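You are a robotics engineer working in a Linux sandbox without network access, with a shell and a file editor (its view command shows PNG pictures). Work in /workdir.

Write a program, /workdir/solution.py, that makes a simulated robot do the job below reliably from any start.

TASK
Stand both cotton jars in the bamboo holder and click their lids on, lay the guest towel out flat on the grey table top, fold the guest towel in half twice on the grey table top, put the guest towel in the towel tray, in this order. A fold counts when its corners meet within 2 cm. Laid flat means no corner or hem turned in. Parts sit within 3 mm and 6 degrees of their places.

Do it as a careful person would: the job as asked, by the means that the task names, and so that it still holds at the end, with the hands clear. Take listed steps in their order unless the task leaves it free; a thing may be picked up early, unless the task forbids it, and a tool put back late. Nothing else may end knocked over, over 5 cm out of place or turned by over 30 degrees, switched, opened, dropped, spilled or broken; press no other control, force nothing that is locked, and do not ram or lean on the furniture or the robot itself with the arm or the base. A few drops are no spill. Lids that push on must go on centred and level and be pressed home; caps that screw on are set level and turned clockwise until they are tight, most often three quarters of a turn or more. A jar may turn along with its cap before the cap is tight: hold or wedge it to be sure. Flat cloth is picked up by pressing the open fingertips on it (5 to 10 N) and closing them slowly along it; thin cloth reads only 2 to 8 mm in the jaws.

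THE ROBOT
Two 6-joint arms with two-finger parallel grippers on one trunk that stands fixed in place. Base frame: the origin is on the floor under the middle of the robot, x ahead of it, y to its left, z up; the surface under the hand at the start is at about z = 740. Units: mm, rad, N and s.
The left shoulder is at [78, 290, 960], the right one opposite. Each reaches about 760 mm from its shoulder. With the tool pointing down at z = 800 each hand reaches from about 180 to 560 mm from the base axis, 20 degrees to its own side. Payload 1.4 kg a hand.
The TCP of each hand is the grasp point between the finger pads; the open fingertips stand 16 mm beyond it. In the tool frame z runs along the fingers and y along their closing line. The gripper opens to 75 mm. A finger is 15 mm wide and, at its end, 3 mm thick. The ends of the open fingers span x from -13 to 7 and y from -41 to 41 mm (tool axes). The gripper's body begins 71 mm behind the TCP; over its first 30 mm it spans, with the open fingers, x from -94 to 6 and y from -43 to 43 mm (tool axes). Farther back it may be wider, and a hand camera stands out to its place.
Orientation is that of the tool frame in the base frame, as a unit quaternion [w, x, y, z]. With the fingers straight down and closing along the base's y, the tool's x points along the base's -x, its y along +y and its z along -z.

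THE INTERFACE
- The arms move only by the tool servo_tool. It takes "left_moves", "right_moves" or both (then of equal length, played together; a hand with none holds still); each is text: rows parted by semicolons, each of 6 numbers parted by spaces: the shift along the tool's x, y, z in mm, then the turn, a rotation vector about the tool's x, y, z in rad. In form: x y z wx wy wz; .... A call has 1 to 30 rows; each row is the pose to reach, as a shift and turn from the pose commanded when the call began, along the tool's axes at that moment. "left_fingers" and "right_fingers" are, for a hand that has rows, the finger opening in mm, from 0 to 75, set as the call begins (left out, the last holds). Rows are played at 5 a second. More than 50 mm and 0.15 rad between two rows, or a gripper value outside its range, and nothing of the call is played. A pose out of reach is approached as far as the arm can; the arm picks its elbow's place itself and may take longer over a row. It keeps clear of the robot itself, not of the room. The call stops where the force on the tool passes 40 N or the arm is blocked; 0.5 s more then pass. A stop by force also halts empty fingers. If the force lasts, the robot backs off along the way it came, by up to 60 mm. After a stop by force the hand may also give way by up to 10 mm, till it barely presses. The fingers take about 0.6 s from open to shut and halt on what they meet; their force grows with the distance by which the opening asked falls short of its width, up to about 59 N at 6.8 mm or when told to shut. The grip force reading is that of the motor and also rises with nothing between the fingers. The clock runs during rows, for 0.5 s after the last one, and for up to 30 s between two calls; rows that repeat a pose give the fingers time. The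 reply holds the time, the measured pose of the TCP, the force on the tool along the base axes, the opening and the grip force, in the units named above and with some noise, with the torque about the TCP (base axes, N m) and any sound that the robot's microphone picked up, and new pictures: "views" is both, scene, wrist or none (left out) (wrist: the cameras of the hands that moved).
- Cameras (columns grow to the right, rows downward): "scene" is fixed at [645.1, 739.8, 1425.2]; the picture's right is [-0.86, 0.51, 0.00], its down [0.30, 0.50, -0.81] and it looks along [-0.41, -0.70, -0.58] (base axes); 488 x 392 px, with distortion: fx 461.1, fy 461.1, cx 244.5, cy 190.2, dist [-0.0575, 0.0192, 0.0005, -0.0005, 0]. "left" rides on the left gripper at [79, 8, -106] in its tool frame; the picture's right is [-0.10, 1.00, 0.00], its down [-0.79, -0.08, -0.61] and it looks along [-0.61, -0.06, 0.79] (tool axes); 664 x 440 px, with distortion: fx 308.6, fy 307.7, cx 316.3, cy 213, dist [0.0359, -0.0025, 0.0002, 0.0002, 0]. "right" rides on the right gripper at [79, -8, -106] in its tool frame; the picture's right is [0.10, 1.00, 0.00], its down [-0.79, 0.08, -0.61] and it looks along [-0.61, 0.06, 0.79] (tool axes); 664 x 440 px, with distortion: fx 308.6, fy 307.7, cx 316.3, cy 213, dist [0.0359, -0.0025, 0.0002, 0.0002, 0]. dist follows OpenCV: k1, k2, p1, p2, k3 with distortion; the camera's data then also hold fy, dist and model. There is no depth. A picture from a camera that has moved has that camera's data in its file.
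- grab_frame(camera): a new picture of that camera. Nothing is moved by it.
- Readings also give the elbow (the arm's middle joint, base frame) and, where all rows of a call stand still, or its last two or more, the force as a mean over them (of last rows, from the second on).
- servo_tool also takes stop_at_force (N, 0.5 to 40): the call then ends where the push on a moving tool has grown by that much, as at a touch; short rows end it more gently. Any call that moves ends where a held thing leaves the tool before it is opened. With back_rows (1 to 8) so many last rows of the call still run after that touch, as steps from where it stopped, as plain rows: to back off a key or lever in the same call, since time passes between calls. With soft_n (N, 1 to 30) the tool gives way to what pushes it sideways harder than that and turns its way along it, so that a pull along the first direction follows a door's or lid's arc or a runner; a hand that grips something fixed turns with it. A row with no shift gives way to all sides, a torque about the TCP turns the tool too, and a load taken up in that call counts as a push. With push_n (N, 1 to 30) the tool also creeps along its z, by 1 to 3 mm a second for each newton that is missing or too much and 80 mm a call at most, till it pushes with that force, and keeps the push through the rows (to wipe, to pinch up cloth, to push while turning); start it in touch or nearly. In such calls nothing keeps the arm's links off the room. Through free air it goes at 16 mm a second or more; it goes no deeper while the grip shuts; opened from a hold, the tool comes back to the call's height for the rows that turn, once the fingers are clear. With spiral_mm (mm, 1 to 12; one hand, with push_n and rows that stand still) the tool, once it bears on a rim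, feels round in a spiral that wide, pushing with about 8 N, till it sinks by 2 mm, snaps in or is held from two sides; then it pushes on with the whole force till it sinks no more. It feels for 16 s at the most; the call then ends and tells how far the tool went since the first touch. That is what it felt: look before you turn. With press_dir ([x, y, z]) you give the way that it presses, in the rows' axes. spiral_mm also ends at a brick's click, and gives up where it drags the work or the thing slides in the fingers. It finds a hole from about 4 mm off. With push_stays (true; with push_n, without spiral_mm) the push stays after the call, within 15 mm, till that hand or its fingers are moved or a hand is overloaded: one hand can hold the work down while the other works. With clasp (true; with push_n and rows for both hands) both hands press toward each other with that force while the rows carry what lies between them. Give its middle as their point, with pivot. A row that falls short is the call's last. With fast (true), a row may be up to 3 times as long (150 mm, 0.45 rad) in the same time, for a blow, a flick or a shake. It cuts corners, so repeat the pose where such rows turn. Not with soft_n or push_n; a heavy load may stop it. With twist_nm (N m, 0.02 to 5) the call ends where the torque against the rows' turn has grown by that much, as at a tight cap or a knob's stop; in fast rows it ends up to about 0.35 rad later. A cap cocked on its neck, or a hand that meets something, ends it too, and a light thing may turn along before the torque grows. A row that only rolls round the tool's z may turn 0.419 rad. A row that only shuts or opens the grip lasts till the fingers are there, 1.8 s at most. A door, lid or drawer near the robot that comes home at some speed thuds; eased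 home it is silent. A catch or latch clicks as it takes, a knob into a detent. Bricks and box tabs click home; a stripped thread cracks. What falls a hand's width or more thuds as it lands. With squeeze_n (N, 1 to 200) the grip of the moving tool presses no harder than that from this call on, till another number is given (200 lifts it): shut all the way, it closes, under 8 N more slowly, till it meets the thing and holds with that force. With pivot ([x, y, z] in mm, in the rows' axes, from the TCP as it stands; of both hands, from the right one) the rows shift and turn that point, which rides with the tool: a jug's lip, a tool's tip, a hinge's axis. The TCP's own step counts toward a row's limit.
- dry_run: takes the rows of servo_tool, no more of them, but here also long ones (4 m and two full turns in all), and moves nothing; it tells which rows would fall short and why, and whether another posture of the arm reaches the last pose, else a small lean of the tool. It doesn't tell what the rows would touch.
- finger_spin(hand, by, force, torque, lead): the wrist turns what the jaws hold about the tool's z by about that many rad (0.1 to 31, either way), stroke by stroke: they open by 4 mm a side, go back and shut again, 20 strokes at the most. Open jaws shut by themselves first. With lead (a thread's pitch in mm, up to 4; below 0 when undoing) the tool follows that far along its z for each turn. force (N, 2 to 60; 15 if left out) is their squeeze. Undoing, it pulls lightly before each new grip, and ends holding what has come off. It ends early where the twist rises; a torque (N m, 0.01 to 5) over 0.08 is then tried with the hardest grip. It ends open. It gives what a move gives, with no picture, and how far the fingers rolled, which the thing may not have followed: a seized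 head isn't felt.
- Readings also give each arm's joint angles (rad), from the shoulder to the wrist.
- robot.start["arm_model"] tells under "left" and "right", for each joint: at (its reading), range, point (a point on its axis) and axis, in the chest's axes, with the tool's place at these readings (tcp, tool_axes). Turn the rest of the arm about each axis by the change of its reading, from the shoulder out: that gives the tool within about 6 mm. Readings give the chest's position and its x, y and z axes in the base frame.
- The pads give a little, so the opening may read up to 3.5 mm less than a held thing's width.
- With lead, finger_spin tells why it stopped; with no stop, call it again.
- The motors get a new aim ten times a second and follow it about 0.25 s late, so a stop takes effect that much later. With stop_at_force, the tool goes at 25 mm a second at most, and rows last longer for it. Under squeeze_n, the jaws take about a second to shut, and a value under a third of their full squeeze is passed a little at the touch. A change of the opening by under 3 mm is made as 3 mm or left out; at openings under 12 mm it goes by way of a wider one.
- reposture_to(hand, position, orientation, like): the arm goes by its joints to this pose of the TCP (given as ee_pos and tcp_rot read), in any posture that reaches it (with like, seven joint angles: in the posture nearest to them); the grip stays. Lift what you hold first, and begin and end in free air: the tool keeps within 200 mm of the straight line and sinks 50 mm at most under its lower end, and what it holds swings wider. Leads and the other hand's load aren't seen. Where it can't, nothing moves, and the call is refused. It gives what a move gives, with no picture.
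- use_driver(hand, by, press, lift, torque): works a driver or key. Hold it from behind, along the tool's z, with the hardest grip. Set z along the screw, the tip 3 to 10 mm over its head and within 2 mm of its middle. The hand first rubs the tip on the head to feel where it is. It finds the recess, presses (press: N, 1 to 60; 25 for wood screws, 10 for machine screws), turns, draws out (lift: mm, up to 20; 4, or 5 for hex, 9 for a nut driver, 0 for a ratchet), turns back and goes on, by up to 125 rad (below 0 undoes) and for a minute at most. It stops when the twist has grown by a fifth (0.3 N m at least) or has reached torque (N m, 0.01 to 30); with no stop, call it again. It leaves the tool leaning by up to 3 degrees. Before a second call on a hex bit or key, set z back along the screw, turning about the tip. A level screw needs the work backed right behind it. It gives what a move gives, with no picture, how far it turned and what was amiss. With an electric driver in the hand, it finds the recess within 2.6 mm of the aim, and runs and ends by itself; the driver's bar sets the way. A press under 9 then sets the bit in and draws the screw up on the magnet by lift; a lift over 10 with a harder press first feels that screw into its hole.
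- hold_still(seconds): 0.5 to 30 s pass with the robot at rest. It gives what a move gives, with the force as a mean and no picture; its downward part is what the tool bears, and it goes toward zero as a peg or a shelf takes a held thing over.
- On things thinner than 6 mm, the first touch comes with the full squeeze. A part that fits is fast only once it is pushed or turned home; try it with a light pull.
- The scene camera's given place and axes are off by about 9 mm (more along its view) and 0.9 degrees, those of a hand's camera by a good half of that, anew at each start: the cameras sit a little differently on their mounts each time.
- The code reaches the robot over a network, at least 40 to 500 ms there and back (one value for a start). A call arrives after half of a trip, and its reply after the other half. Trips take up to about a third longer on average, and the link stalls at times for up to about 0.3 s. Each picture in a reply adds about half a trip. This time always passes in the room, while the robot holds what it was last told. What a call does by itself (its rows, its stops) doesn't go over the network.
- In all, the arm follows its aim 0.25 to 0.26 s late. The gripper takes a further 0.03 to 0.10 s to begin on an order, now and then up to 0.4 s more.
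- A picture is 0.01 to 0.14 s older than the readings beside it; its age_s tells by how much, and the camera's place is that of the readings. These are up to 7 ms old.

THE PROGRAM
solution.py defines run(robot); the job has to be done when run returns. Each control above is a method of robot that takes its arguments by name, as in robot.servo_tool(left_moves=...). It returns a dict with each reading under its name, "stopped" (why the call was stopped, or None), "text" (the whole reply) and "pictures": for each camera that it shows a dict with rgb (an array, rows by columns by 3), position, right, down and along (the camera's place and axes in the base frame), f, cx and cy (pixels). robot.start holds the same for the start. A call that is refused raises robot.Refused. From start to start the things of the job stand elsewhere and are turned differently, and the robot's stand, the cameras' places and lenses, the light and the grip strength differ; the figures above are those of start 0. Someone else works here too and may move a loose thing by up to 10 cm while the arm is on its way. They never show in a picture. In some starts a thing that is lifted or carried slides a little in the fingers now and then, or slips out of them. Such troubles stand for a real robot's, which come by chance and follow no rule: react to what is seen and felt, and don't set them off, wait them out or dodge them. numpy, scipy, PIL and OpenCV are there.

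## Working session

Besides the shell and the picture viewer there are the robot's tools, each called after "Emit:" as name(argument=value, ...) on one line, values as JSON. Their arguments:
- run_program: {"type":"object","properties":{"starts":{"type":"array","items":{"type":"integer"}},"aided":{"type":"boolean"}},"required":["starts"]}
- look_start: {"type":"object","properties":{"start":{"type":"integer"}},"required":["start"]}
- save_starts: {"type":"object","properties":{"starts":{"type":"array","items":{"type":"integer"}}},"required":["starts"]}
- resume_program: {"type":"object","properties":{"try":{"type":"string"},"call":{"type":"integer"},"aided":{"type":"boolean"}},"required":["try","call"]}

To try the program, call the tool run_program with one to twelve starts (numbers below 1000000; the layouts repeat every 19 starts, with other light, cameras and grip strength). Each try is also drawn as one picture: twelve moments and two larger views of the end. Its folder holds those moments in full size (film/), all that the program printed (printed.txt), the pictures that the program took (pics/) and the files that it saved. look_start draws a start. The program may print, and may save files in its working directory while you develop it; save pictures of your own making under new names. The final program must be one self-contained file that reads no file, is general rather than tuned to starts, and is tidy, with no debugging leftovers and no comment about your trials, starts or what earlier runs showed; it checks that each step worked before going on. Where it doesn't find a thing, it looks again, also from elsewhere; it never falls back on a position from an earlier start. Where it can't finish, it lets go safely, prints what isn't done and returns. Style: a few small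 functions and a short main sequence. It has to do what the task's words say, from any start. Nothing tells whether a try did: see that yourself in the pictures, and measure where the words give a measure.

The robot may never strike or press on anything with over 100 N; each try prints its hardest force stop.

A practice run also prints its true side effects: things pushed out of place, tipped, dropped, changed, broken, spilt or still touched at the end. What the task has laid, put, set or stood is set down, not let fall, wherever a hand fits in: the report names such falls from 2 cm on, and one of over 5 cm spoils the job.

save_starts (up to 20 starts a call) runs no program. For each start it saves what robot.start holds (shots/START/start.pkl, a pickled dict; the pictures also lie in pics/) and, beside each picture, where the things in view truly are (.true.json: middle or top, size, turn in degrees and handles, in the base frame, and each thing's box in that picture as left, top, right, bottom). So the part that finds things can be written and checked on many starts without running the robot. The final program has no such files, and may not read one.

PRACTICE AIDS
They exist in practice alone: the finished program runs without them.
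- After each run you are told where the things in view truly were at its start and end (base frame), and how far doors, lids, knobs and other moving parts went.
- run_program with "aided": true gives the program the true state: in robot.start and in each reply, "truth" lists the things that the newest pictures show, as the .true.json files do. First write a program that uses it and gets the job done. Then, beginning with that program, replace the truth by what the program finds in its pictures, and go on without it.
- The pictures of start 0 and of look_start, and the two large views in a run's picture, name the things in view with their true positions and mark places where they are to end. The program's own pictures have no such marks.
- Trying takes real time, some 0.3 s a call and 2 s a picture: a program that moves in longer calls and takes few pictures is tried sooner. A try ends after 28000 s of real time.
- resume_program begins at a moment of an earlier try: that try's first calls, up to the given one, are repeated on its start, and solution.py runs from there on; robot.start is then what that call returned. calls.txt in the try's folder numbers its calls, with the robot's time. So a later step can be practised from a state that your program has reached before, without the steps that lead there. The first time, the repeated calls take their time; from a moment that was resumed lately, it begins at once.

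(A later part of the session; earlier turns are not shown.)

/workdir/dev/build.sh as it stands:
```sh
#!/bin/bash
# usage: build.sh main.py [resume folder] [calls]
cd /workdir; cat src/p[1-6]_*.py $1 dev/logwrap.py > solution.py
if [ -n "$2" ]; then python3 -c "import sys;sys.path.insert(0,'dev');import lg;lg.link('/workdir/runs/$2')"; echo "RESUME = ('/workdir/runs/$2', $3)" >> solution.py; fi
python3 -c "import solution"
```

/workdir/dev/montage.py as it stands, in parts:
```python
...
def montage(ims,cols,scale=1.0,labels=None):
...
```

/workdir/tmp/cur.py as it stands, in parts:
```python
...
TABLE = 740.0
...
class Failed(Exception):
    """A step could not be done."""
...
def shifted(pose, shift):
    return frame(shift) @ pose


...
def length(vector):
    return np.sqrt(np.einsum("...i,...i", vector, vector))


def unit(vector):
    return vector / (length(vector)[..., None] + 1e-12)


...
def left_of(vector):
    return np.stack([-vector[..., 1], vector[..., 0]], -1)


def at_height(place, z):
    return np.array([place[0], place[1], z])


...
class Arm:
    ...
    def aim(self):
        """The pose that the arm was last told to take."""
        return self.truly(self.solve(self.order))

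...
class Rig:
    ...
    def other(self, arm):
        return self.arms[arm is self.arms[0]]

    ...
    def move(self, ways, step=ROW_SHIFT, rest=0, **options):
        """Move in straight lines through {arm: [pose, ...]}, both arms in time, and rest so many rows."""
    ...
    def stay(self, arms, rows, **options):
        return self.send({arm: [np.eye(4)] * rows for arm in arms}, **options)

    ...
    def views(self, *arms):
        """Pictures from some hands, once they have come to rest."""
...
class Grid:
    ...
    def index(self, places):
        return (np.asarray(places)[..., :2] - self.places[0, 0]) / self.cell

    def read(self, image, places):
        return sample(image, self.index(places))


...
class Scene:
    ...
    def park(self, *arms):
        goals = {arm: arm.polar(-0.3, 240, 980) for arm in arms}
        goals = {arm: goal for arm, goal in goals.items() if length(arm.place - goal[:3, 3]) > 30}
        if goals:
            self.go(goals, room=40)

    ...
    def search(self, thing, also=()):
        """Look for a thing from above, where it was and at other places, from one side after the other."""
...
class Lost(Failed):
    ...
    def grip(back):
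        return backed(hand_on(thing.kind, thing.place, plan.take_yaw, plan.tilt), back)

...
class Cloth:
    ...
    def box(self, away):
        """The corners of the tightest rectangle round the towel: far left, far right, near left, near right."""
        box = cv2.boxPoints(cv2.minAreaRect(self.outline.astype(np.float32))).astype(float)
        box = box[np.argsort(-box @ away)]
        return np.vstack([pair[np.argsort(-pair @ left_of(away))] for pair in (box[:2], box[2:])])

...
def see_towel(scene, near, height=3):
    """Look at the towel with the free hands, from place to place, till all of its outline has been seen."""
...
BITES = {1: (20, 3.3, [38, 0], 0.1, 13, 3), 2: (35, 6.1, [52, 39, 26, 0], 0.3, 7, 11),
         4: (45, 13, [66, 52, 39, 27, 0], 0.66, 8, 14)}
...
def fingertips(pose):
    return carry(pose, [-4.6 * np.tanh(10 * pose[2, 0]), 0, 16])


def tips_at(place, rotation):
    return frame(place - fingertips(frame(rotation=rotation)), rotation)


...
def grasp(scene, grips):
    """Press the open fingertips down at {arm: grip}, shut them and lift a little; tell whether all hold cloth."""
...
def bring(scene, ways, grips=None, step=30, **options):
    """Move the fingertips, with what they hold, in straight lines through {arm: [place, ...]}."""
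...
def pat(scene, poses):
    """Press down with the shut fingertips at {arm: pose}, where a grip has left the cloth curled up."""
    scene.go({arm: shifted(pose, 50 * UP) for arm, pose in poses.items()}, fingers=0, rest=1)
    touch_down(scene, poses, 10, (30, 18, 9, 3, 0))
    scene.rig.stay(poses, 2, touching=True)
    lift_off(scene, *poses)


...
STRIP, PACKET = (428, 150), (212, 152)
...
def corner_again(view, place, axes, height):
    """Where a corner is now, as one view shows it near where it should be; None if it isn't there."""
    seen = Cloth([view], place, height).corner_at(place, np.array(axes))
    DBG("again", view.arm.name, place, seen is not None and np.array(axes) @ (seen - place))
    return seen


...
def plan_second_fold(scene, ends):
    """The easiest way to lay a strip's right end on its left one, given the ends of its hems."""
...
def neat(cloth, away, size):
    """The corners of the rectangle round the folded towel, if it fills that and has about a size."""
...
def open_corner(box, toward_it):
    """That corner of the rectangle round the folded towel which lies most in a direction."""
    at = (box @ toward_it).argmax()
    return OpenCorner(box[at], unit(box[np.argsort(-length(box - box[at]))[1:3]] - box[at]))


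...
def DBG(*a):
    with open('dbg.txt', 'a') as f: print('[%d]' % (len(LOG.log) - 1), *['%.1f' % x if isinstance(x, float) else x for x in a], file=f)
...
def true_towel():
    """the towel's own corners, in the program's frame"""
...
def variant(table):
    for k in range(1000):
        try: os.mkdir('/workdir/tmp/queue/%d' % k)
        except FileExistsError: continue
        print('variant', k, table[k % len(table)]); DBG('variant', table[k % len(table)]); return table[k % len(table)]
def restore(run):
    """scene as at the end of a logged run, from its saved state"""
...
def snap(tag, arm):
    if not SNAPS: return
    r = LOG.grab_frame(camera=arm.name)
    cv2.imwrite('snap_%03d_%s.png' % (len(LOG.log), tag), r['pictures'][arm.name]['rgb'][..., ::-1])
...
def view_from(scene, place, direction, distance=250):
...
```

```bash
cd /workdir; grep -c slide runs/090_start*/dbg.txt | tr '\n' ' '; echo; sed -n '/FOLD1/,/TRAY/p' runs/090_start97/dbg.txt | head -32 | cut -c1-210; sed -n '196,203p' runs/090_start97/calls.txt | cut -c1-120; grep -n "FOLD1" runs/090_start*/dbg.txt | cut -c1-60 | tr '\n' ' '
```

```text
runs/090_start77/dbg.txt:4 runs/090_start79/dbg.txt:4 runs/090_start80/dbg.txt:0 runs/090_start81/dbg.txt:2 runs/090_start82/dbg.txt:0 runs/090_start84/dbg.txt:6 runs/090_start86/dbg.txt:2 runs/090_start88/dbg.txt:2 runs/090_start91/dbg.txt:1 runs/090_start92/dbg.txt:1 runs/090_start95/dbg.txt:2 runs/090_start97/dbg.txt:2 
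[198] FOLD1
[200] seen 2 views [[461,-260,755],[457,-278,743],[475,134,744],[477,137,753]] 0.51
[200] box [[479.0, 146.0], [464.0, -292.0], [322.0, 152.0], [306.0, -286.0]] [438.2 157.8] fill 0.87 REL [[4,18,15],[0,0,3],[18,412,4],[20,415,13]] short 18 4 long 412 397 diag 394 415 open 0.51
[203] aim right [ 0.9 12. ] corner [ 463.7 -291.9]
[209] lifted right tilt 7 rest 1 op 4.4 [[458,-253,781],[436,-269,743],[475,134,744],[477,137,753]] 0.49 r[394,-246,767]
[210] stage 4.4 [[467,-244,993],[442,-282,955],[473,16,744],[473,20,753]] 0.34 r[397,-248,970]
[211] again right [474.3   6.1] [-7.  -0.7]
[212] stage 4.4 [[473,-119,897],[442,-156,866],[473,16,744],[473,20,753]] 0.27 r[404,-118,881]
[213] again right [475.3  13.1] [-1.2 -0.9]
[214] stage 4.4 [[479,-61,838],[447,-98,809],[473,16,744],[473,20,753]] 0.26 r[409,-60,825]
[215] again right [476.2  14.3] [-0.9 -0.6]
[216] over 4.4 [[479,4,780],[444,-49,776],[476,18,745],[476,22,753]] 0.26 r[412,-11,766] lean 0
[218] FOLD2
[220] seen 2 views [[479,22,754],[480,14,761],[477,19,743],[477,22,749]] 0.27
[220] CORNER [489.0, 24.6] [[0.056, -0.998], [-0.998, -0.056]]
[223] CLOSE left place [465.5  -1.8 752. ] dir [0.1 0. ] off [ 2.5  2.  99.9] cam [471.55295, 3.68, 1006.96548, 2.45867, -1.31323, -0.3026] [[479,22,754],[480,14,761],[477,19,743],[477,22,749]] 0.27
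[227] CLOSE right place [ 427.  -119.1  752. ] dir [0.1 0. ] off [ 2.1 -2.4 99.9] cam [432.27276, -126.90078, 1041.44608, 1.13878, -2.67498, -0.5408] [[479,22,754],[480,14,761],[477,19,743],[477,22,749]] 0.27
[227] box [[489.0, 25.0], [501.0, -191.0], [330.0, 16.0], [342.0, -200.0]] [215.6 159.6] fill 0.94 REL [[2,3,14],[3,-5,21],[0,0,3],[0,3,9]] short 8 3 long 6 2 diag 4 9 open 0.27
[231] aim right [ 2.4 -1.8] corner [ 500.9 -187.1]
[238] lifted right tilt 11 rest 1 op 8.2 [[478,19,754],[479,9,760],[475,16,743],[475,20,749]] 0.24 r[420,-153,769]
[238] leans [37, 28, 28, 28, 19, -3, 0, 28, 28, 28, 28, 28, 37, 37] REL [[3,3,14],[4,-7,20],[0,0,3],[0,4,9]] short 10 4 long 8 3 diag 4 12 open 0.24
[241] swung 7.6 REL [[0,0,21],[-11,-8,26],[0,0,10],[-1,2,15]] short 14 2 long 14 2 diag 0 14 open 0.16
[242] down 7.6 REL [[1,0,21],[-12,-8,26],[0,0,10],[0,2,15]] short 15 2 long 14 2 diag 1 16 open 0.20
[244] TRAY
[377] FOLD1
[379] seen 2 views [[465,-257,744],[470,-238,753],[525,156,755],[531,148,743]] 0.52
[379] box [[529.0, 157.0], [470.0, -269.0], [377.0, 178.0], [318.0, -248.0]] [430.9 153.8] fill 0.91 REL [[-65,-405,4],[-60,-386,13],[-6,8,15],[0,0,3]] short 20 10 long 398 410 diag 417 391 open 0.52
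[382] aim right [ 1.6 13.3] corner [ 469.9 -269.5]
[388] lifted right tilt 7 rest 1 op 4.6 [[448,-253,751],[466,-232,777],[524,155,755],[530,147,743]] 0.49 r[406,-214,768]
[389] stage 4.4 [[468,-249,963],[478,-220,981],[508,41,755],[515,33,743]] 0.35 r[408,-219,969]
[390] again right [509.8  18.7] [-18.3   1.4]
[391] stage 4.4 [[486,-118,878],[497,-86,888],[508,39,755],[515,32,743]] 0.28 r[430,-86,881]
196 479.3 s servo_tool
197 480.3 s servo_tool
198 482.1 s servo_tool
199 486.0 s servo_tool
200 486.9 s servo_tool
201 490.6 s servo_tool
202 493.2 s servo_tool
203 494.0 s servo_tool
runs/090_start77/dbg.txt:107:[234] FOLD1 runs/090_start77/dbg.txt:188:[396] FOLD1 runs/090_start79/dbg.txt:90:[184] FOLD1 runs/090_start79/dbg.txt:171:[347] FOLD1 runs/090_start80/dbg.txt:86:[146] FOLD1 runs/090_start80/dbg.txt:159:[295] FOLD1 runs/090_start81/dbg.txt:108:[216] FOLD1 runs/090_start81/dbg.txt:180:[351] FOLD1 runs/090_start82/dbg.txt:78:[141] FOLD1 runs/090_start82/dbg.txt:169:[343] FOLD1 runs/090_start84/dbg.txt:94:[187] FOLD1 runs/090_start84/dbg.txt:190:[399] FOLD1 runs/090_start86/dbg.txt:92:[173] FOLD1 runs/090_start86/dbg.txt:192:[358] FOLD1 runs/090_start88/dbg.txt:93:[174] FOLD1 runs/090_start91/dbg.txt:150:[343] FOLD1 runs/090_start92/dbg.txt:158:[318] FOLD1 runs/090_start95/dbg.txt:85:[154] FOLD1 runs/090_start97/dbg.txt:104:[198] FOLD1 runs/090_start97/dbg.txt:195:[377] FOLD1 
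```

```bash
cd /workdir; cat src/p4_scene.py
```

```text
# ---------------------------------------------------------------- the things on the table

class Thing:
    """A thing of some kind; its pose has the origin in the middle of its foot. Its seat is its pocket's number."""

    def __init__(self, kind, pose, seat=None):
        self.kind, self.pose, self.seat = kind, pose, seat

    @property
    def place(self):
        return self.pose[:3, 3]

    @property
    def body(self):
        return carry(self.pose, drum(JAR_RADIUS + 2, (0, KINDS[self.kind].height)))


Sighting = namedtuple("Sighting", "arm joints thing fit")
SIGHTING_NOISE = np.array([0.4, 0.4, 0.4, 0.0015, 0.0015, 0.0015])


def adjust(arms, sightings, rounds=8):
    """Fit the arms' errors and the things' places to all sightings; tell each sighting's misfit."""
    things = list(dict.fromkeys(s.thing for s in sightings))
    postures = {id(s.joints): (s.arm, s.joints, s.arm.load(s.joints)) for s in sightings}
    whiten = np.array([np.linalg.inv(np.linalg.cholesky(np.eye(6) + s.fit.gain * SIGHTING_NOISE**2 @ s.fit.gain.T))
                       for s in sightings])
    count = len(USUAL_ERRORS)
    scale = np.r_[ERROR_SPREAD, 100, 100, 1]
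    columns = np.array([np.r_[count * arms.index(s.arm) + np.arange(count),
                              2 * count + 3 * things.index(s.thing) + np.arange(3)] for s in sightings])

    def slide(step):
        return nudge([step[0], step[1], 0, 0, 0, step[2]])

    def misfits(change):
        cameras = {key: inverse(arm.truly(joints, arm.errors + change[:count], load) @ arm.mount)
                   for key, (arm, joints, load) in postures.items()}
        moved = slide(change[count:])
        twists = [twist_of(inverse(s.fit.seen) @ cameras[id(s.joints)] @ s.thing.pose @ moved) for s in sightings]
        raw = [s.fit.gain @ twist - s.fit.offset for s, twist in zip(sightings, twists)]
        return np.einsum("nij,nj->ni", whiten, raw)

    for _ in range(rounds):
        misfit = misfits(0 * scale)
        slopes = np.stack([(misfits(1e-4 * change) - misfit) / 1e-4 for change in np.diag(scale)], -1)
        weight = 1 / np.hypot(1, length(misfit) / max(4, 2 * np.median(length(misfit))))
        design = np.zeros((len(sightings), 6, 2 * count + 3 * len(things)))
        np.put_along_axis(design, columns[:, None].repeat(6, 1), slopes * weight[:, None, None], 2)
        design = design.reshape(-1, design.shape[2])
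        drift = np.r_[np.ravel([(arm.errors - USUAL_ERRORS) / ERROR_SPREAD for arm in arms]), [0] * 3 * len(things)]
        step = -np.linalg.solve(design.T @ design + np.eye(len(drift)),
                                design.T @ (misfit * weight[:, None]).ravel() + drift)
        for arm, change in zip(arms, step[:2 * count].reshape(2, -1)):
            arm.errors = arm.errors + change * ERROR_SPREAD
        for thing, change in zip(things, step[2 * count:].reshape(-1, 3)):
            thing.pose = thing.pose @ slide(change * scale[count:] * [1, 1, len(KINDS[thing.kind].size) - 1])
    return length(misfits(0 * scale))


def convincing(found, shown=0.6, matched=0.6):
    return found is not None and found.shown >= shown and found.matched >= matched


def first_sightings(views, kind):
    """Sightings of a thing that there is one of, each view on its own, before the arms are fitted."""
    finds = []
    for view in views:
        score, pose = spot([view], kind, view.arm.foot, 800)[0]
        found = fit(view, kind, pose, 10, ROUGHLY) if score > 0.45 else None
        if convincing(found):
            finds.append((view, pose, found))
    if not finds:
        return []
    middle = min((pose for _, pose, _ in finds), key=lambda p: sum(length(p - q)[:2].sum() for _, q, _ in finds))
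    thing, sightings = Thing(kind, middle), []
    for view, pose, found in finds:
        if pose[:3, 0] @ middle[:3, 0] < 0:
            found = fit(view, kind, pose @ frame(rotation=about_z(np.pi)), 10, ROUGHLY)
        if found and length(pose[:2, 3] - middle[:2, 3]) < 130 and abs(pose[:3, 0] @ middle[:3, 0]) > 0.9:
            sightings.append(Sighting(view.arm, view.joints, thing, found))
    return sightings


# Where the hands look from at first: degrees inward, distance, height, degrees of tilt and of spin.
SURVEY = [(-70, 200, 985, -5, 0), (-30, 190, 975, -10, 0), (-15, 330, 1120, 35, 100), (0, 190, 975, -10, 0),
          (10, 330, 990, 5, 0), (15, 300, 920, 10, 35), (25, 330, 1120, 35, -100), (38, 330, 1000, 5, 0),
          (48, 210, 975, -10, 0)]
NEEDED = {"table": 1, "holder": 1, "tray": 1, "lid": 2, "green jar": 1, "white jar": 1}
PLATFORM, PLATFORM_HALF = np.array([50, 0, 828]), np.array([118, 437, 33])
PLATFORM_POINTS = PLATFORM + PLATFORM_HALF * list(itertools.product(np.linspace(-1, 1, 17), np.linspace(-1, 1, 60), (-1, 1)))


def hand_points(opening):
    """Points on the fingers, the gripper's body and the camera, in the tool's frame."""
    finger = np.vstack([FINGER, [[-20, 45, -12], [6, 62, -72], [-45, 55, -72]]]) - [0, (75 - opening) / 2, 0]
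    finger = np.vstack([finger, (finger + np.roll(finger, 1, 0)) / 2])
    body = np.array(list(itertools.product((-94, -60, -27, 6), (-43, 0, 43), (-71, -105, -150))))
    camera = np.array(list(itertools.product((40, 65, 93), (-22, 22), (-96, -125))))
    return np.vstack([finger, finger * [1, -1, 1], body, camera])


class Scene:
    """What is known of the things on the table, and moves that keep clear of them."""

    def __init__(self, rig):
        self.rig, self.things, self.sightings, self.barred = rig, [], [], []

    def all(self, *kinds):
        return [thing for thing in self.things if thing.kind in kinds]

    def one(self, kind):
        return self.all(kind)[0]

    def inside_table(self, places):
        return -outside("table", carry(inverse(self.one("table").pose), np.insert(places[..., :2], 2, 0, -1)))

    def stand_gap(self, points):
        """The least distance of some points from the robot's platform and from the feet of its arms."""
        gaps = [(abs(points - PLATFORM) - PLATFORM_HALF).max(1)]
        gaps += [np.maximum(length((points - arm.foot)[:, :2]) - 66, abs(points[:, 2] - 930) - 80) for arm in self.rig.arms]
        return np.min(gaps)

    def gap(self, points, ignore=()):
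        """The least distance of some points from the things and from the robot's stand."""
        gaps = [self.stand_gap(points)]
        for thing in self.things:
            if thing.kind != "table" and thing not in ignore:
                local = carry(inverse(thing.pose), points)
                gaps.append(np.maximum(outside(thing.kind, local), local[:, 2] - KINDS[thing.kind].height).min())
        return min(gaps)

    def room(self, arm, pose, opening=None, ignore=()):
        """The least distance of a hand, and of what it holds, from anything.

        The robot keeps its own distance from its stand, and goes by its readings for that.
        """
        points = hand_points(arm.opening if opening is None else opening)
        as_read = self.stand_gap(carry(arm.built(pose), points)) - 2
        if arm.held:
            points = np.vstack([points, carry(arm.held.pose, drum(JAR_RADIUS, (0, 20))[::4])])
        points = carry(pose, points)
        return min(as_read, self.gap(points, ignore), points[:, 2].min() - TABLE)

    def way(self, arm, goal, room=12):
        """The lowest way to a pose that has room, or else the one with most room: up, across and down."""
        start, best = arm.aim, (-np.inf, None)
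        room = min(room, max(12, min(self.room(arm, start), self.room(arm, goal)) - 5))
        for level in np.arange(min(start[2, 3], goal[2, 3]), max(start[2, 3], goal[2, 3], 980) + 12, 12):
            across = [raised(start, level)] + arm.swing(raised(start, level), raised(goal, level))
            halves = [between(a, b, 0.5) for a, b in zip(across, across[1:])]
            least = min(min(self.room(arm, pose), 1000 * arm.slack(pose)) for pose in across[1:-1] + halves)
            if least >= room:
                return across + [goal]
            best = max(best, (least, across), key=by_first)
        return best[1] + [goal]

    def go(self, goals, room=12, **options):
        return self.rig.move({arm: self.way(arm, goal, room) for arm, goal in goals.items()}, **options)

    def look(self, goals, room=40, **options):
        self.go(goals, room, rest=1, **options)
        return self.rig.views(*goals)

    def park(self, *arms):
        goals = {arm: arm.polar(-0.3, 240, 980) for arm in arms}
        goals = {arm: goal for arm, goal in goals.items() if length(arm.place - goal[:3, 3]) > 30}
        if goals:
            self.go(goals, room=40)

    def viewpoint(self, arm, place, distance, swerve=0.0):
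        """The steepest pose from which a hand's camera sees a place well clear of the fingers."""
        ahead = arm.mount[:3, 3] + distance * np.array([-0.29, 0, 0.957])
        for tilt, closer in itertools.product(np.radians(np.arange(-15, 55, 5)), (1, 0.87)):
            rotation = aimed(arm.bearing(place) + swerve, tilt)
            pose = frame(place - rotation @ (ahead * [1, 1, closer]), rotation)
            if arm.slack(pose) > 0.06 and self.room(arm, pose, 75) > 25 and pose[2, 3] > TABLE + 125:
                return pose
        return None

    def view_of(self, arm, place, distance, swerve=0.0):
        """A list with one hand's view of a place, the other being parked; it is empty if that is out of reach."""
        pose = self.viewpoint(arm, place, distance, swerve)
        if pose is None:
            return []
        self.park(self.rig.other(arm))
        return self.look({arm: pose})

    def bare(self, view, thing):
        """A view without what may hide a thing: the jars in the holder, or the robot's platform."""
        if thing.kind == "holder":
            return view.without([jar.body for jar in self.all(*JARS)])
        return view if thing.kind == "table" else view.without([PLATFORM_POINTS])

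    def sight(self, views, reach):
        """Fit each thing in each view, from where it is thought to be."""
        sightings = []
        for view, thing in itertools.product(views, [thing for thing in self.all(*NEEDED) if thing.seat is None]):
            found = fit(self.bare(view, thing), thing.kind, thing.pose, reach, ROUGHLY)
            if convincing(found, 0.45 if len(KINDS[thing.kind].size) == 1 else 0.05, 0.5):
                sightings.append(Sighting(view.arm, view.joints, thing, found))
        return sightings

    def discover(self, views, kind):
        """Add the things of a kind that are still missing and that the views bear out."""
        for score, pose in spot(views, kind, (350, 0), 720, count=5):
            thing = Thing(kind, pose)
            if len(self.all(kind)) == NEEDED[kind] or score < (0.2 if kind == "table" else 0.4):
                break
            if kind == "table":
                self.things.append(thing)
            elif self.inside_table(thing.place) > 0 and self.gap(thing.place[None], self.all("towel")) > 10:
                for view in views:
                    found = fit(self.bare(view, thing), kind, pose, 24 if kind == "tray" else 6, ROUGHLY)
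                    if convincing(found, 0.35):
                        self.things.append(Thing(kind, upright(view.camera @ found.seen, TABLE)) if kind == "tray" else thing)
                        break

    def missing(self):
        return [kind for kind, count in NEEDED.items() if len(self.all(kind)) < count]

    def learn(self, views, reach):
        """Look for what is missing, and fit arms and things to the views anew."""
        for kind in self.missing():
            self.discover(views, kind)
        self.sightings = self.sight(views, reach)
        adjust(self.rig.arms, self.sightings, 5)

    def least_seen(self, views):
        """The place on the table, within an arm's reach, of which the views show least."""
        grid = Grid((350, 0), 720, 20)
        seen = np.max([view.from_above(view.clear, grid, TABLE + 50)[1] for view in views], 0)
        near = np.min([length(grid.places - arm.foot[:2]) for arm in self.rig.arms], 0) < 700
        open_top = (self.inside_table(grid.places) > 20) & (abs(grid.places - PLATFORM[:2]) > PLATFORM_HALF[:2] + 20).any(-1)
        lack = cv2.blur(near * open_top * np.maximum(0, 0.6 - seen), (7, 7))
        return at_height(grid.places[np.unravel_index(lack.argmax(), lack.shape)], TABLE + 30)

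    def survey(self):
        """Look round and find the things; each arm sees holder and tray if it can, which ties the two together."""
        arms, views = self.rig.arms, []
        for posts in zip(SURVEY[::-1], SURVEY):
            views += self.look({arm: arm.polar(np.radians(p[0]), p[1], p[2], *np.radians(p[3:]))
                                for arm, p in zip(arms, posts)})
        for arm in arms:
            pictures = [view.picture for view in views if view.arm is arm]
            arm.white = table_white(pictures)
            fit_mount(arm, pictures)
        seen = self.calibrate(views)
        for arm, thing in itertools.product(arms, self.all("holder", "tray")):
            if seen.count((arm, thing.kind)) < 2:
                views += self.view_of(arm, thing.place, 400)
        self.calibrate(views)
        for _ in range(6):
            if self.missing():
                place = self.least_seen(views)
                views += self.view_of(min(arms, key=lambda arm: arm.distance(place)), place, 380)
                self.learn(views, 5)
        if self.missing():
            raise Failed("found no " + " and no ".join(self.missing()))

    def calibrate(self, views):
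        """Fit arms and things to some views, from coarse to fine; tell which arm has seen which landmark well."""
        arms, self.things = self.rig.arms, []
        for arm in arms:
            arm.errors = USUAL_ERRORS.copy()
        rough = first_sightings(views, "holder") + first_sightings(views, "tray")
        if rough:
            adjust(arms, rough)
        self.discover(views, "table")
        if not self.things:
            raise Failed("found no table")
        for reach in (20, 12):
            adjust(arms, rough + self.sight(views, reach), 5)
        for reach in (8, 4):
            self.learn(views, reach)
        grid = Grid((350, 0), 500, 10)
        heap = cv2.blur(evidence(views, "teal", grid, TABLE + 15), (17, 17)) - length(grid.places) / 2000
        self.things.append(Thing("towel", frame(at_height(grid.places.reshape(-1, 2)[heap.argmax()], TABLE))))
        return [(sighting.arm, sighting.thing.kind) for sighting in rough]

    def moved(self, thing, pose):
        """Note a thing's new pose, with what stands on it; the sightings made so far keep the old ones."""
        change = pose @ inverse(thing.pose)
        riders = [other for other in self.things if other.place[2] > thing.place[2] + 1
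                  and outside(thing.kind, carry(inverse(thing.pose), other.place)) < 0]
        for one in [thing] + riders:
            before = copy.copy(one)
            self.sightings = [s._replace(thing=before) if s.thing is one else s for s in self.sightings]
            one.pose = change @ one.pose

    def footings(self, view, thing):
        """The poses that look like a thing's own from a view: a loose one may have dropped onto the holder or a jar."""
        if thing.kind not in LOOSE or thing.seat is not None:
            return [thing.pose]
        holder, ray = self.one("holder"), thing.place + UP * KINDS[thing.kind].height / 2 - view.camera[:3, 3]
        sunk = POCKET_FLOOR + (JAR_HEIGHT - LID_PLUG) * (thing.kind == "lid")
        poses = [shifted(thing.pose, ray * (TABLE + z - thing.place[2]) / ray[2]) for z in (0, HOLDER_TOP, sunk)]
        on_top, in_seat = (carry(inverse(holder.pose), pose[:3, 3]) for pose in poses[1:])
        borne = [True, outside("holder", on_top) < 8, length(abs(in_seat[:2]) - [POCKET_SPACING, 0]) < 10]
        return list(itertools.compress(poses, borne))

    def measure(self, view, thing, shown=0.2):
        """A thing's pose as one view shows it, if it is about where it was."""
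        bare, best = self.bare(view, thing), (0, None)
        for guess in self.footings(view, thing):
            found = fit(bare, thing.kind, guess, 8)
            if convincing(found, shown, {"white jar": 0.38, "green jar": 0.45}.get(thing.kind, 0.6)):
                pose = upright(view.camera @ found.seen, guess[2, 3])
                best = max(best, (found.matched, frame(pose[:3, 3]) if thing.kind in LOOSE else pose), key=by_first)
        return best[1]

    def refind(self, view, thing, near=None):
        """Measure a thing anew, also if someone has moved it; tell how far off it was (None: not found)."""
        before = thing.place
        pose = self.measure(view, thing)
        if pose is None:
            others = [other.place for other in self.all(thing.kind) if other is not thing]
            for score, guess in spot([view], thing.kind, before if near is None else near, 150, before[2], count=2):
                if pose is None and score > 0.3 and all(length(guess[:2, 3] - p[:2]) > 25 for p in others):
                    if guess[:3, 0] @ thing.pose[:3, 0] < 0:
                        guess = guess @ frame(rotation=about_z(np.pi))
                    pose = self.measure(view, Thing(thing.kind, guess, thing.seat), 0.4)
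        if pose is None:
            return None
        if length(twist_of(inverse(thing.pose) @ pose) * [1, 1, 1, 0, 0, 80 * (thing.kind == "holder")]) > 4:
            self.moved(thing, pose)
        self.sightings += self.sight([view], 5)
        adjust(self.rig.arms, self.sightings, 2)
        pose = self.measure(view, thing)
        thing.pose = thing.pose if pose is None else pose
        return length(thing.place - before)

    def search(self, thing, also=()):
        """Look for a thing from above, where it was and at other places, from one side after the other."""
        for swerve, place in itertools.product((0, 0.7, -0.7), [thing.place, *also]):
            place = at_height(place, thing.place[2] + KINDS[thing.kind].height / 2)
            arms = sorted(self.rig.arms, key=lambda arm: (arm.held is not None, arm.distance(place)))
            for view in self.view_of(arms[0], place, 360, swerve) or self.view_of(arms[1], place, 360, swerve):
                if self.refind(view, thing, place) is not None:
                    return view
        raise Failed("the %s is not to be found" % thing.kind)
```

```bash
cd /workdir; sed -n '/FOLD1/,/TRAY/p' runs/090_start80/dbg.txt | head -24 | cut -c1-200; cat > dev/e46.py <<'EOF'
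def Q(tag, arm, axes, origin=None):
    """own corners: u out of the open end, v out of the hems, from the bottom layer's"""
    T = true_towel()[0][ORDER]; f = fingertips(arm.pose)
    P = np.c_[-(T - T[0])[:, :2] @ axes.T, T[:, 2] - TABLE]
    DBG('%-6s op %.1f tips %s' % (tag, arm.opening, np.r_[-axes @ (f - T[0])[:2], f[2] - TABLE].round()), str(P.round().astype(int).tolist()).replace(' ', ''), 'max %.0f' % length(T[:, None, :2] - T[:, :2]).max())
def fold2(scene, ends, V):
    rig, (_, arm, grip, goal) = scene.rig, plan_second_fold(scene, ends)
    axes = np.array([-grip.inward, unit(grip.aside)])
    scene.park(rig.other(arm))
    if not grasp(scene, {arm: grip}): raise Failed('no grip')
    Q('lifted', arm, axes)
    bring(scene, {arm: [at_height(grip.edge + ahead * grip.inward + inn * axes[1], TABLE + height) for ahead, inn, height in V['up']]}, {arm: grip}, step=18)
    for stage in V['stages']:
        Q('stage', arm, axes)
        seen = corner_again(rig.views(arm)[0], goal, axes, 11)
        goal = goal if seen is None else seen
        bring(scene, {arm: [at_height(goal + inn * axes[1] - short * grip.inward, TABLE + height) for short, inn, height in stage]}, {arm: grip}, step=15)
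    Q('over', arm, axes); snap('over', arm)
    rig.stay([arm], 3, fingers=28)
    Q('open', arm, axes)
    rig.move({arm: [shifted(arm.aim, at_height(0.4 * up * grip.inward, up)) for up in (15, 35, 70)]}, step=10)
    Q('off', arm, axes)
    return arm, axes
def run(robot):
    global ORDER, SECOND
    V = variant([
        dict(inset=20, up=[(25, 0, 100), (40, 0, 230)], stages=[[(192, 20, 190), (132, 15, 140)], [(77, 10, 85)], [(46, 15, 50), (20, 20, 24)]]),
        dict(inset=35, up=[(25, 0, 100), (40, 0, 230)], stages=[[(192, 35, 190), (132, 30, 140)], [(77, 25, 85)], [(46, 30, 50), (20, 34, 24)]]),
    ])
    SECOND = SECOND._replace(inset=V['inset'])
    rig, scene = restore('090_start80'); away = AWAY
    strip = neat(see_towel(scene, np.array([430., -50]), 8), away, STRIP)
    T = true_towel()[0]; left = np.argsort(-T[:, 1])[:2]; a = left[T[left, 2].argmin()]; ORDER = [a, a ^ 1, 3 - (a ^ 1), 3 - a]
    arm, axes = fold2(scene, strip[:2], V)
    cloth = see_towel(scene, strip.mean(0), 12); neat(cloth, away, PACKET)
    corner = open_corner(cloth.box(away), away + left_of(away))
    view_from(SCENE, at_height(corner.place + [60, 70] @ corner.axes, TABLE + 12), np.array([1e-3, 0]), 270)
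AWAY = np.array([1., 0])
EOF
grep station runs/090_start80/dbg.txt; dev/build.sh dev/e46.py; rm -rf tmp/queue; mkdir tmp/queue
```

```text
[146] FOLD1
[151] seen 3 views [[474,60,751],[478,50,744],[459,-359,743],[466,-347,755]] 0.51
[151] box [[477.0, 66.0], [468.0, -363.0], [321.0, 69.0], [312.0, -359.0]] [428.5 155.6] fill 0.92 REL [[15,418,11],[19,408,4],[0,0,3],[7,11,15]] short 11 13 long 408 407 diag 418 397 open 0.51
[153] aim right [-0.6  2. ] corner [ 467.6 -362.7]
[159] lifted right tilt 7 rest 2 op 4.5 [[472,57,750],[477,47,744],[439,-359,759],[444,-311,800]] 0.49 r[399,-328,767]
[160] stage 4.5 [[479,-59,750],[483,-68,744],[432,-359,964],[446,-291,989]] 0.33 r[399,-320,970]
[161] again right [473.8 -74.2] [-9.5 -4.2]
[162] stage 4.5 [[479,-59,750],[483,-68,744],[449,-233,874],[458,-165,894]] 0.28 r[411,-196,881]
[163] again right [478.2 -64.8] [-1.5 -2.4]
[164] stage 4.5 [[479,-59,750],[483,-68,744],[454,-175,821],[468,-113,836]] 0.27 r[414,-138,826]
[165] again right [480.6 -63.4] [ 0.6 -0.4]
[166] over 4.5 [[481,-55,751],[485,-64,744],[447,-116,787],[469,-67,773]] 0.27 r[415,-91,765] lean 0
[168] FOLD2
[173] seen 3 views [[481,-55,748],[485,-64,743],[461,-91,782],[482,-56,758]] 0.27
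[173] CORNER [484.4, -53.4] [[0.0, -1.0], [-1.0, 0.0]]
[175] CLOSE right place [459.4 -78.4 752. ] dir [0.1 0. ] off [ 2.3 -2.3 99.9] cam [462.64448, -85.57848, 1005.42727, 1.1898, -2.6508, -0.52615] [[481,-55,748],[485,-64,743],[461,-91,782],[482,-56,758
[177] CLOSE right place [ 414.4 -193.4  752. ] dir [0.1 0. ] off [ 1.7 -2.8 99.9] cam [420.10015, -199.10044, 1040.5842, 0.9297, -2.77818, -0.54425] [[481,-55,748],[485,-64,743],[461,-91,782],[482,-56
[177] box [[484.0, -53.0], [484.0, -271.0], [330.0, -53.0], [330.0, -271.0]] [217.4 154. ] fill 0.96 REL [[-4,9,8],[0,0,3],[-24,-26,42],[-3,8,18]] short 10 40 long 35 1 diag 40 9 open 0.27
[181] aim right [ 2.  -4.3] corner [ 484.4 -265.4]
[188] lifted right tilt 11 rest 2 op 11.7 [[480,-57,748],[484,-67,743],[461,-91,781],[481,-58,757]] 0.24 r[407,-230,771]
[188] leans [37, 28, 28, 28, 9, -17, -5, 0, 28, 28, 28, 28, 37, 37] REL [[-4,10,8],[0,0,3],[-23,-24,41],[-3,9,17]] short 11 39 long 33 1 diag 39 9 open 0.24
[191] swung 8.1 REL [[2,3,14],[0,0,9],[-28,12,40],[3,3,24]] short 4 32 long 30 1 diag 31 4 open 0.17
[192] down 8.1 REL [[3,3,14],[0,0,9],[-27,11,41],[4,3,24]] short 4 32 long 29 1 diag 31 5 open 0.21
[194] TRAY
[76] station 12.1 [ 430. -100.] 0.0
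[76] station 14.5 [ 430. -130.] 0.0
[204] station 14.5 [ 430. -130.] 0.0
```

Emit:
resume_program(try="090_start80", call=151, aided=true)

```text
start 80: the program ran to its end; ended at 488 s after 26 calls; force stops 0; side effects: none; picture: runs/091_start80/film.png
truly, at the start (base frame, mm): bamboo holder middle [536.0, 234.0, 750.0], turned 49.0 degrees; cotton bud jar middle [436.0, 80.0, 775.0], turned -23.0 degrees; cotton pad jar middle [416.0, -7.0, 775.0], turned 83.0 degrees; bamboo lid middle [277.0, 77.0, 754.0], turned -22.0 degrees; bamboo lid middle [291.0, 166.0, 754.0], turned 78.0 degrees; guest towel middle [448.0, -186.0, 758.0], its own corners [[393.0, -193.0, 743.0], [462.0, -296.0, 743.0], [579.0, -62.0, 743.0], [335.0, -179.0, 771.0]], 32% lying open; grey table top top [538.0, -200.0, 740.0], turned -90.0 degrees; tray top [388.0, -575.0, 746.0], turned -90.0 degrees; towel tray middle [388.0, -575.0, 752.0], turned -90.0 degrees
truly, at the end (base frame, mm): bamboo holder middle [536.0, 235.0, 750.0], turned 49.0 degrees; cotton bud jar middle [563.0, 267.0, 783.0], turned 3.0 degrees; cotton pad jar middle [507.0, 202.0, 783.0], turned 111.0 degrees; bamboo lid middle [563.0, 267.0, 826.0], turned 35.0 degrees; bamboo lid middle [507.0, 202.0, 826.0], turned 95.0 degrees; guest towel middle [429.0, -161.0, 753.0], its own corners [[469.0, -42.0, 748.0], [475.0, -51.0, 743.0], [472.0, -65.0, 765.0], [473.0, -43.0, 754.0]], 27% lying open; grey table top top [538.0, -200.0, 740.0], turned -90.0 degrees; tray top [388.0, -575.0, 746.0], turned -90.0 degrees
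variant 0 {'inset': 20, 'up': [(25, 0, 100), (40, 0, 230)], 'stages': [[(192, 20, 190), (132, 15, 140)], [(77, 10, 85)], [(46, 15, 50), (20, 20, 24)]]}
calls 27 clock 487.6 real 116
```

Emit:
resume_program(try="090_start80", call=151, aided=true)

```text
start 80: the program ran to its end; ended at 486 s after 27 calls; force stops 0; side effects: none; picture: runs/092_start80/film.png
truly, at the start (base frame, mm): bamboo holder middle [536.0, 234.0, 750.0], turned 49.0 degrees; cotton bud jar middle [436.0, 80.0, 775.0], turned -23.0 degrees; cotton pad jar middle [416.0, -7.0, 775.0], turned 83.0 degrees; bamboo lid middle [277.0, 77.0, 754.0], turned -22.0 degrees; bamboo lid middle [291.0, 166.0, 754.0], turned 78.0 degrees; guest towel middle [448.0, -186.0, 758.0], its own corners [[393.0, -193.0, 743.0], [462.0, -296.0, 743.0], [579.0, -62.0, 743.0], [335.0, -179.0, 771.0]], 32% lying open; grey table top top [538.0, -200.0, 740.0], turned -90.0 degrees; tray top [388.0, -575.0, 746.0], turned -90.0 degrees; towel tray middle [388.0, -575.0, 752.0], turned -90.0 degrees
truly, at the end (base frame, mm): bamboo holder middle [536.0, 235.0, 750.0], turned 49.0 degrees; cotton bud jar middle [563.0, 267.0, 783.0], turned 3.0 degrees; cotton pad jar middle [507.0, 202.0, 783.0], turned 111.0 degrees; bamboo lid middle [563.0, 267.0, 826.0], turned 35.0 degrees; bamboo lid middle [507.0, 202.0, 826.0], turned 95.0 degrees; guest towel middle [431.0, -169.0, 751.0], its own corners [[483.0, -57.0, 748.0], [489.0, -65.0, 743.0], [477.0, -79.0, 772.0], [488.0, -53.0, 752.0]], 28% lying open; grey table top top [538.0, -200.0, 740.0], turned -90.0 degrees; tray top [388.0, -575.0, 746.0], turned -90.0 degrees
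variant 1 {'inset': 35, 'up': [(25, 0, 100), (40, 0, 230)], 'stages': [[(192, 35, 190), (132, 30, 140)], [(77, 25, 85)], [(46, 30, 50), (20, 34, 24)]]}
calls 28 clock 485.4 real 119
```

```bash
cd /workdir; cat > dev/show.py <<'EOF'
"""for resumed runs: their Q lines, and a montage of the last top view, the snaps and the last picture"""
import sys,glob,re,cv2,numpy as np
sys.path.insert(0,'/workdir/dev');import lg
ims=[];lab=[]
for r in sys.argv[1:]:
  for d in sorted(glob.glob('/workdir/runs/%s*'%r)):
    print(d.split('/')[-1])
    for l in open(d+'/dbg.txt'):
        if ' tips ' in l or 'variant' in l or 'STOP' in l or 'JAM' in l: print('  ',l.rstrip()[:170])
        if ' box ' in l: print('     box',re.search(r'\]\] (\[.*?\] fill ....)',l).group(1))
    fs=sorted(glob.glob(d+'/snap_*'))[-2:]+sorted(glob.glob(d+'/pics/*.png'))[-1:]
    for f in fs: ims.append(cv2.resize(cv2.imread(f),(664,440)));lab.append(d.split('/')[-1][:3]+' '+f.split('/')[-1][:-4])
cv2.imwrite('/workdir/tmp/v.png',lg.montage(ims,len(fs),0.85,lab))
EOF
python3 dev/show.py 091 092
```

```text
091_start80
   [0] variant {'inset': 20, 'up': [(25, 0, 100), (40, 0, 230)], 'stages': [[(192, 20, 190), (132, 15, 140)], [(77, 10, 85)], [(46, 15, 50), (20, 20, 24)]]}
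     box [434.2 154.6] fill 0.90
   [11] lifted op 4.5 tips [-380.  -25.   27.] [[0,0,4],[10,-4,10],[-384,-7,43],[-379,-13,26]] max 394
   [12] stage  op 4.2 tips [-275.  -30.  229.] [[0,0,4],[9,-6,10],[-275,-10,249],[-275,-14,231]] max 284
   [14] stage  op 4.2 tips [-132.  -16.  143.] [[0,0,4],[8,-6,10],[-132,3,161],[-133,-3,143]] max 141
   [16] stage  op 4.2 tips [-76. -11.  86.] [[0,0,4],[8,-6,10],[-76,9,104],[-77,2,87]] max 85
   [18] over   op 4.2 tips [-32. -17.  25.] [[0,0,3],[9,-6,8],[-33,4,44],[-33,-3,26]] max 43
   [20] open   op 28.2 tips [-28. -17.  24.] [[0,0,3],[8,-6,9],[-18,1,47],[-43,-1,23]] max 51
   [21] off    op 28.2 tips [ -0. -17.  94.] [[0,0,3],[9,-6,8],[8,-2,14],[-14,-3,25]] max 23
     box [212.6 158. ] fill 0.96
092_start80
   [0] variant {'inset': 35, 'up': [(25, 0, 100), (40, 0, 230)], 'stages': [[(192, 35, 190), (132, 30, 140)], [(77, 25, 85)], [(46, 30, 50), (20, 34, 24)]]}
     box [434.2 155.3] fill 0.90
   [11] lifted op 4.8 tips [-377.  -38.   27.] [[0,0,4],[9,-4,10],[-384,-12,53],[-388,-15,22]] max 397
   [12] stage  op 4.5 tips [-259.  -59.  229.] [[0,0,4],[8,-5,10],[-258,-32,259],[-272,-33,233]] max 281
   [14] stage  op 4.5 tips [-130.  -31.  142.] [[0,0,4],[9,-5,10],[-130,-3,170],[-143,-7,145]] max 152
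   [16] stage  op 4.5 tips [-74. -28.  86.] [[0,0,4],[9,-5,10],[-74,0,114],[-87,-5,89]] max 96
   [18] over   op 4.5 tips [-28. -34.  24.] [[0,0,3],[8,-5,9],[-29,-5,52],[-41,-9,28]] max 49
   [20] open   op 27.6 tips [-29. -33.  23.] [[0,0,3],[8,-6,9],[-18,-7,53],[-35,-12,36]] max 44
   [21] off    op 27.6 tips [  0. -32.  94.] [[0,0,3],[8,-6,8],[12,-1,12],[-14,-12,32]] max 28
     box [214.7 163.5] fill 0.95
```

View /workdir/tmp/v.png

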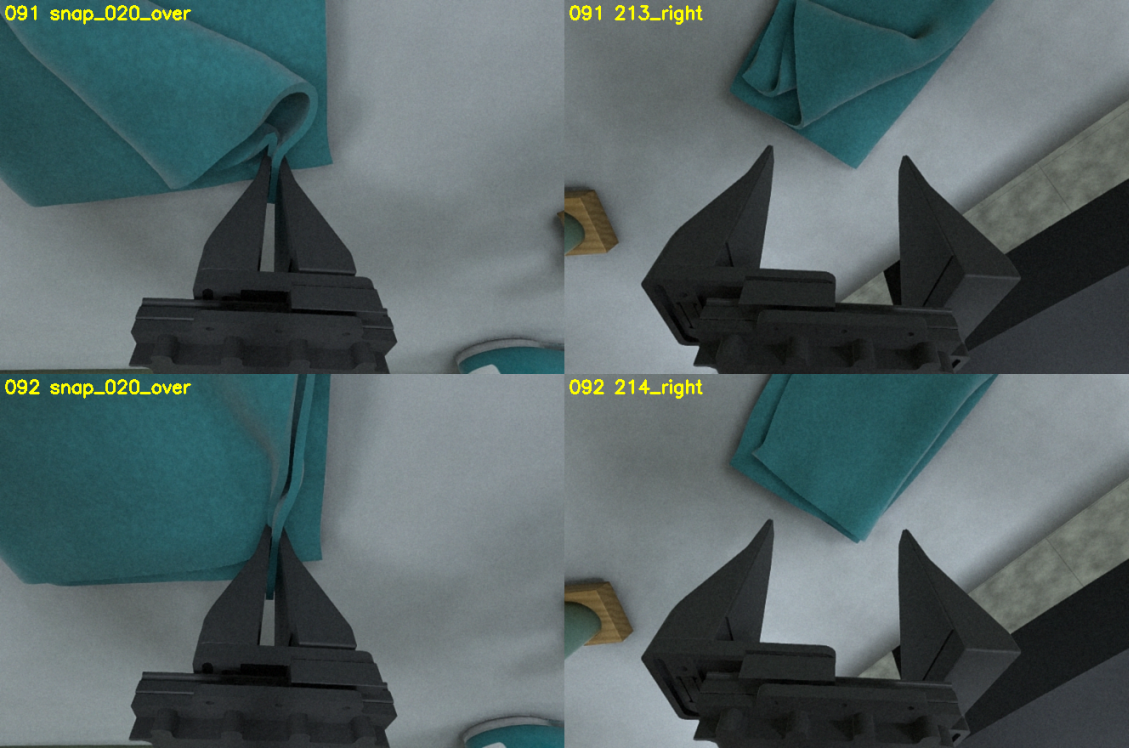

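```bash
cd /workdir; python3 - <<'EOF'
s=open('dev/e46.py').read()
a=s.index('def run(robot)')
s=s[:a]+'''def run(robot):
    global ORDER, SECOND
    V = variant([dict(bite=(25, 6.1, [43, 31, 20, 0], 0.4, 7, 11)), dict(bite=(29, 8, [47, 35, 24, 15, 0], 0.66, 8, 11)), dict(bite=(35, 8, [52, 39, 26, 16, 0], 0.66, 8, 11))])
    V = dict(dict(inset=35, up=[(25, 0, 100), (40, 0, 230)], stages=[[(192, 35, 190), (132, 30, 140)], [(77, 25, 85)], [(46, 30, 50), (V['bite'][0] - 15, 34, 24)]]), **V)
    SECOND = SECOND._replace(inset=V['inset']); BITES[2] = V['bite']
    rig, scene = restore('090_start80'); away = AWAY
    strip = np.array([[477.0, 66.0], [468.0, -363.0], [321.0, 69.0], [312.0, -359.0]])
    T = true_towel()[0]; left = np.argsort(-T[:, 1])[:2]; a = left[T[left, 2].argmin()]; ORDER = [a, a ^ 1, 3 - (a ^ 1), 3 - a]
    arm, axes, goal = fold2(scene, strip[:2], V)
    snap('off', arm)
    pat(scene, {arm: tips_at(at_height(goal + [16, 18] @ axes, TABLE + 14), arm.aim[:3, :3])}); Q('pat', arm, axes)
    view_from(SCENE, at_height(goal + [60, 70] @ axes, TABLE + 12), np.array([1e-3, 0]), 270)
AWAY = np.array([1., 0])
'''
s=s.replace("return arm, axes\n","return arm, axes, goal\n").replace("Q('lifted', arm, axes)","Q('lifted', arm, axes); snap('lifted', arm)").replace("Q('over', arm, axes); snap('over', arm)","Q('over', arm, axes)")
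open('dev/e46.py','w').write(s)
EOF
dev/build.sh dev/e46.py; rm -rf tmp/queue; mkdir tmp/queue
```

```text
(no output)
```

Emit:
resume_program(try="090_start80", call=151, aided=true)

```text
start 80: the program ran to its end; ended at 479 s after 26 calls; force stops 0; side effects: none; picture: runs/093_start80/film.png
truly, at the start (base frame, mm): bamboo holder middle [536.0, 234.0, 750.0], turned 49.0 degrees; cotton bud jar middle [436.0, 80.0, 775.0], turned -23.0 degrees; cotton pad jar middle [416.0, -7.0, 775.0], turned 83.0 degrees; bamboo lid middle [277.0, 77.0, 754.0], turned -22.0 degrees; bamboo lid middle [291.0, 166.0, 754.0], turned 78.0 degrees; guest towel middle [448.0, -186.0, 758.0], its own corners [[393.0, -193.0, 743.0], [462.0, -296.0, 743.0], [579.0, -62.0, 743.0], [335.0, -179.0, 771.0]], 32% lying open; grey table top top [538.0, -200.0, 740.0], turned -90.0 degrees; tray top [388.0, -575.0, 746.0], turned -90.0 degrees; towel tray middle [388.0, -575.0, 752.0], turned -90.0 degrees
truly, at the end (base frame, mm): bamboo holder middle [536.0, 235.0, 750.0], turned 49.0 degrees; cotton bud jar middle [563.0, 267.0, 783.0], turned 3.0 degrees; cotton pad jar middle [507.0, 202.0, 783.0], turned 111.0 degrees; bamboo lid middle [563.0, 267.0, 826.0], turned 35.0 degrees; bamboo lid middle [507.0, 202.0, 826.0], turned 95.0 degrees; guest towel middle [421.0, -139.0, 751.0], its own corners [[470.0, -24.0, 748.0], [476.0, -33.0, 743.0], [473.0, -41.0, 763.0], [478.0, -30.0, 754.0]], 27% lying open; grey table top top [538.0, -200.0, 740.0], turned -90.0 degrees; tray top [388.0, -575.0, 746.0], turned -90.0 degrees
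variant 0 {'bite': (25, 6.1, [43, 31, 20, 0], 0.4, 7, 11)}
calls 27 clock 478.9 real 112
```

Emit:
resume_program(try="090_start80", call=151, aided=true)

```text
start 80: the program ran to its end; ended at 476 s after 27 calls; force stops 0; side effects: none; picture: runs/094_start80/film.png
truly, at the start (base frame, mm): bamboo holder middle [536.0, 234.0, 750.0], turned 49.0 degrees; cotton bud jar middle [436.0, 80.0, 775.0], turned -23.0 degrees; cotton pad jar middle [416.0, -7.0, 775.0], turned 83.0 degrees; bamboo lid middle [277.0, 77.0, 754.0], turned -22.0 degrees; bamboo lid middle [291.0, 166.0, 754.0], turned 78.0 degrees; guest towel middle [448.0, -186.0, 758.0], its own corners [[393.0, -193.0, 743.0], [462.0, -296.0, 743.0], [579.0, -62.0, 743.0], [335.0, -179.0, 771.0]], 32% lying open; grey table top top [538.0, -200.0, 740.0], turned -90.0 degrees; tray top [388.0, -575.0, 746.0], turned -90.0 degrees; towel tray middle [388.0, -575.0, 752.0], turned -90.0 degrees
truly, at the end (base frame, mm): bamboo holder middle [536.0, 235.0, 750.0], turned 49.0 degrees; cotton bud jar middle [563.0, 267.0, 783.0], turned 3.0 degrees; cotton pad jar middle [507.0, 202.0, 783.0], turned 111.0 degrees; bamboo lid middle [563.0, 267.0, 826.0], turned 35.0 degrees; bamboo lid middle [507.0, 202.0, 826.0], turned 95.0 degrees; guest towel middle [409.0, -139.0, 753.0], its own corners [[462.0, -25.0, 748.0], [467.0, -33.0, 743.0], [457.0, -44.0, 769.0], [463.0, -27.0, 755.0]], 26% lying open; grey table top top [538.0, -200.0, 740.0], turned -90.0 degrees; tray top [388.0, -575.0, 746.0], turned -90.0 degrees
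variant 1 {'bite': (29, 8, [47, 35, 24, 15, 0], 0.66, 8, 11)}
calls 28 clock 476.2 real 117
```

Emit:
resume_program(try="090_start80", call=151, aided=true)

```text
start 80: the program ran to its end; ended at 480 s after 27 calls; force stops 0; side effects: none; picture: runs/095_start80/film.png
truly, at the start (base frame, mm): bamboo holder middle [536.0, 234.0, 750.0], turned 49.0 degrees; cotton bud jar middle [436.0, 80.0, 775.0], turned -23.0 degrees; cotton pad jar middle [416.0, -7.0, 775.0], turned 83.0 degrees; bamboo lid middle [277.0, 77.0, 754.0], turned -22.0 degrees; bamboo lid middle [291.0, 166.0, 754.0], turned 78.0 degrees; guest towel middle [448.0, -186.0, 758.0], its own corners [[393.0, -193.0, 743.0], [462.0, -296.0, 743.0], [579.0, -62.0, 743.0], [335.0, -179.0, 771.0]], 32% lying open; grey table top top [538.0, -200.0, 740.0], turned -90.0 degrees; tray top [388.0, -575.0, 746.0], turned -90.0 degrees; towel tray middle [388.0, -575.0, 752.0], turned -90.0 degrees
truly, at the end (base frame, mm): bamboo holder middle [536.0, 235.0, 750.0], turned 49.0 degrees; cotton bud jar middle [563.0, 267.0, 783.0], turned 3.0 degrees; cotton pad jar middle [507.0, 202.0, 783.0], turned 111.0 degrees; bamboo lid middle [563.0, 267.0, 826.0], turned 35.0 degrees; bamboo lid middle [507.0, 202.0, 826.0], turned 95.0 degrees; guest towel middle [404.0, -149.0, 751.0], its own corners [[464.0, -39.0, 748.0], [469.0, -47.0, 743.0], [463.0, -61.0, 767.0], [466.0, -41.0, 755.0]], 26% lying open; grey table top top [538.0, -200.0, 740.0], turned -90.0 degrees; tray top [388.0, -575.0, 746.0], turned -90.0 degrees
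variant 2 {'bite': (35, 8, [52, 39, 26, 16, 0], 0.66, 8, 11)}
calls 28 clock 479.4 real 129
```

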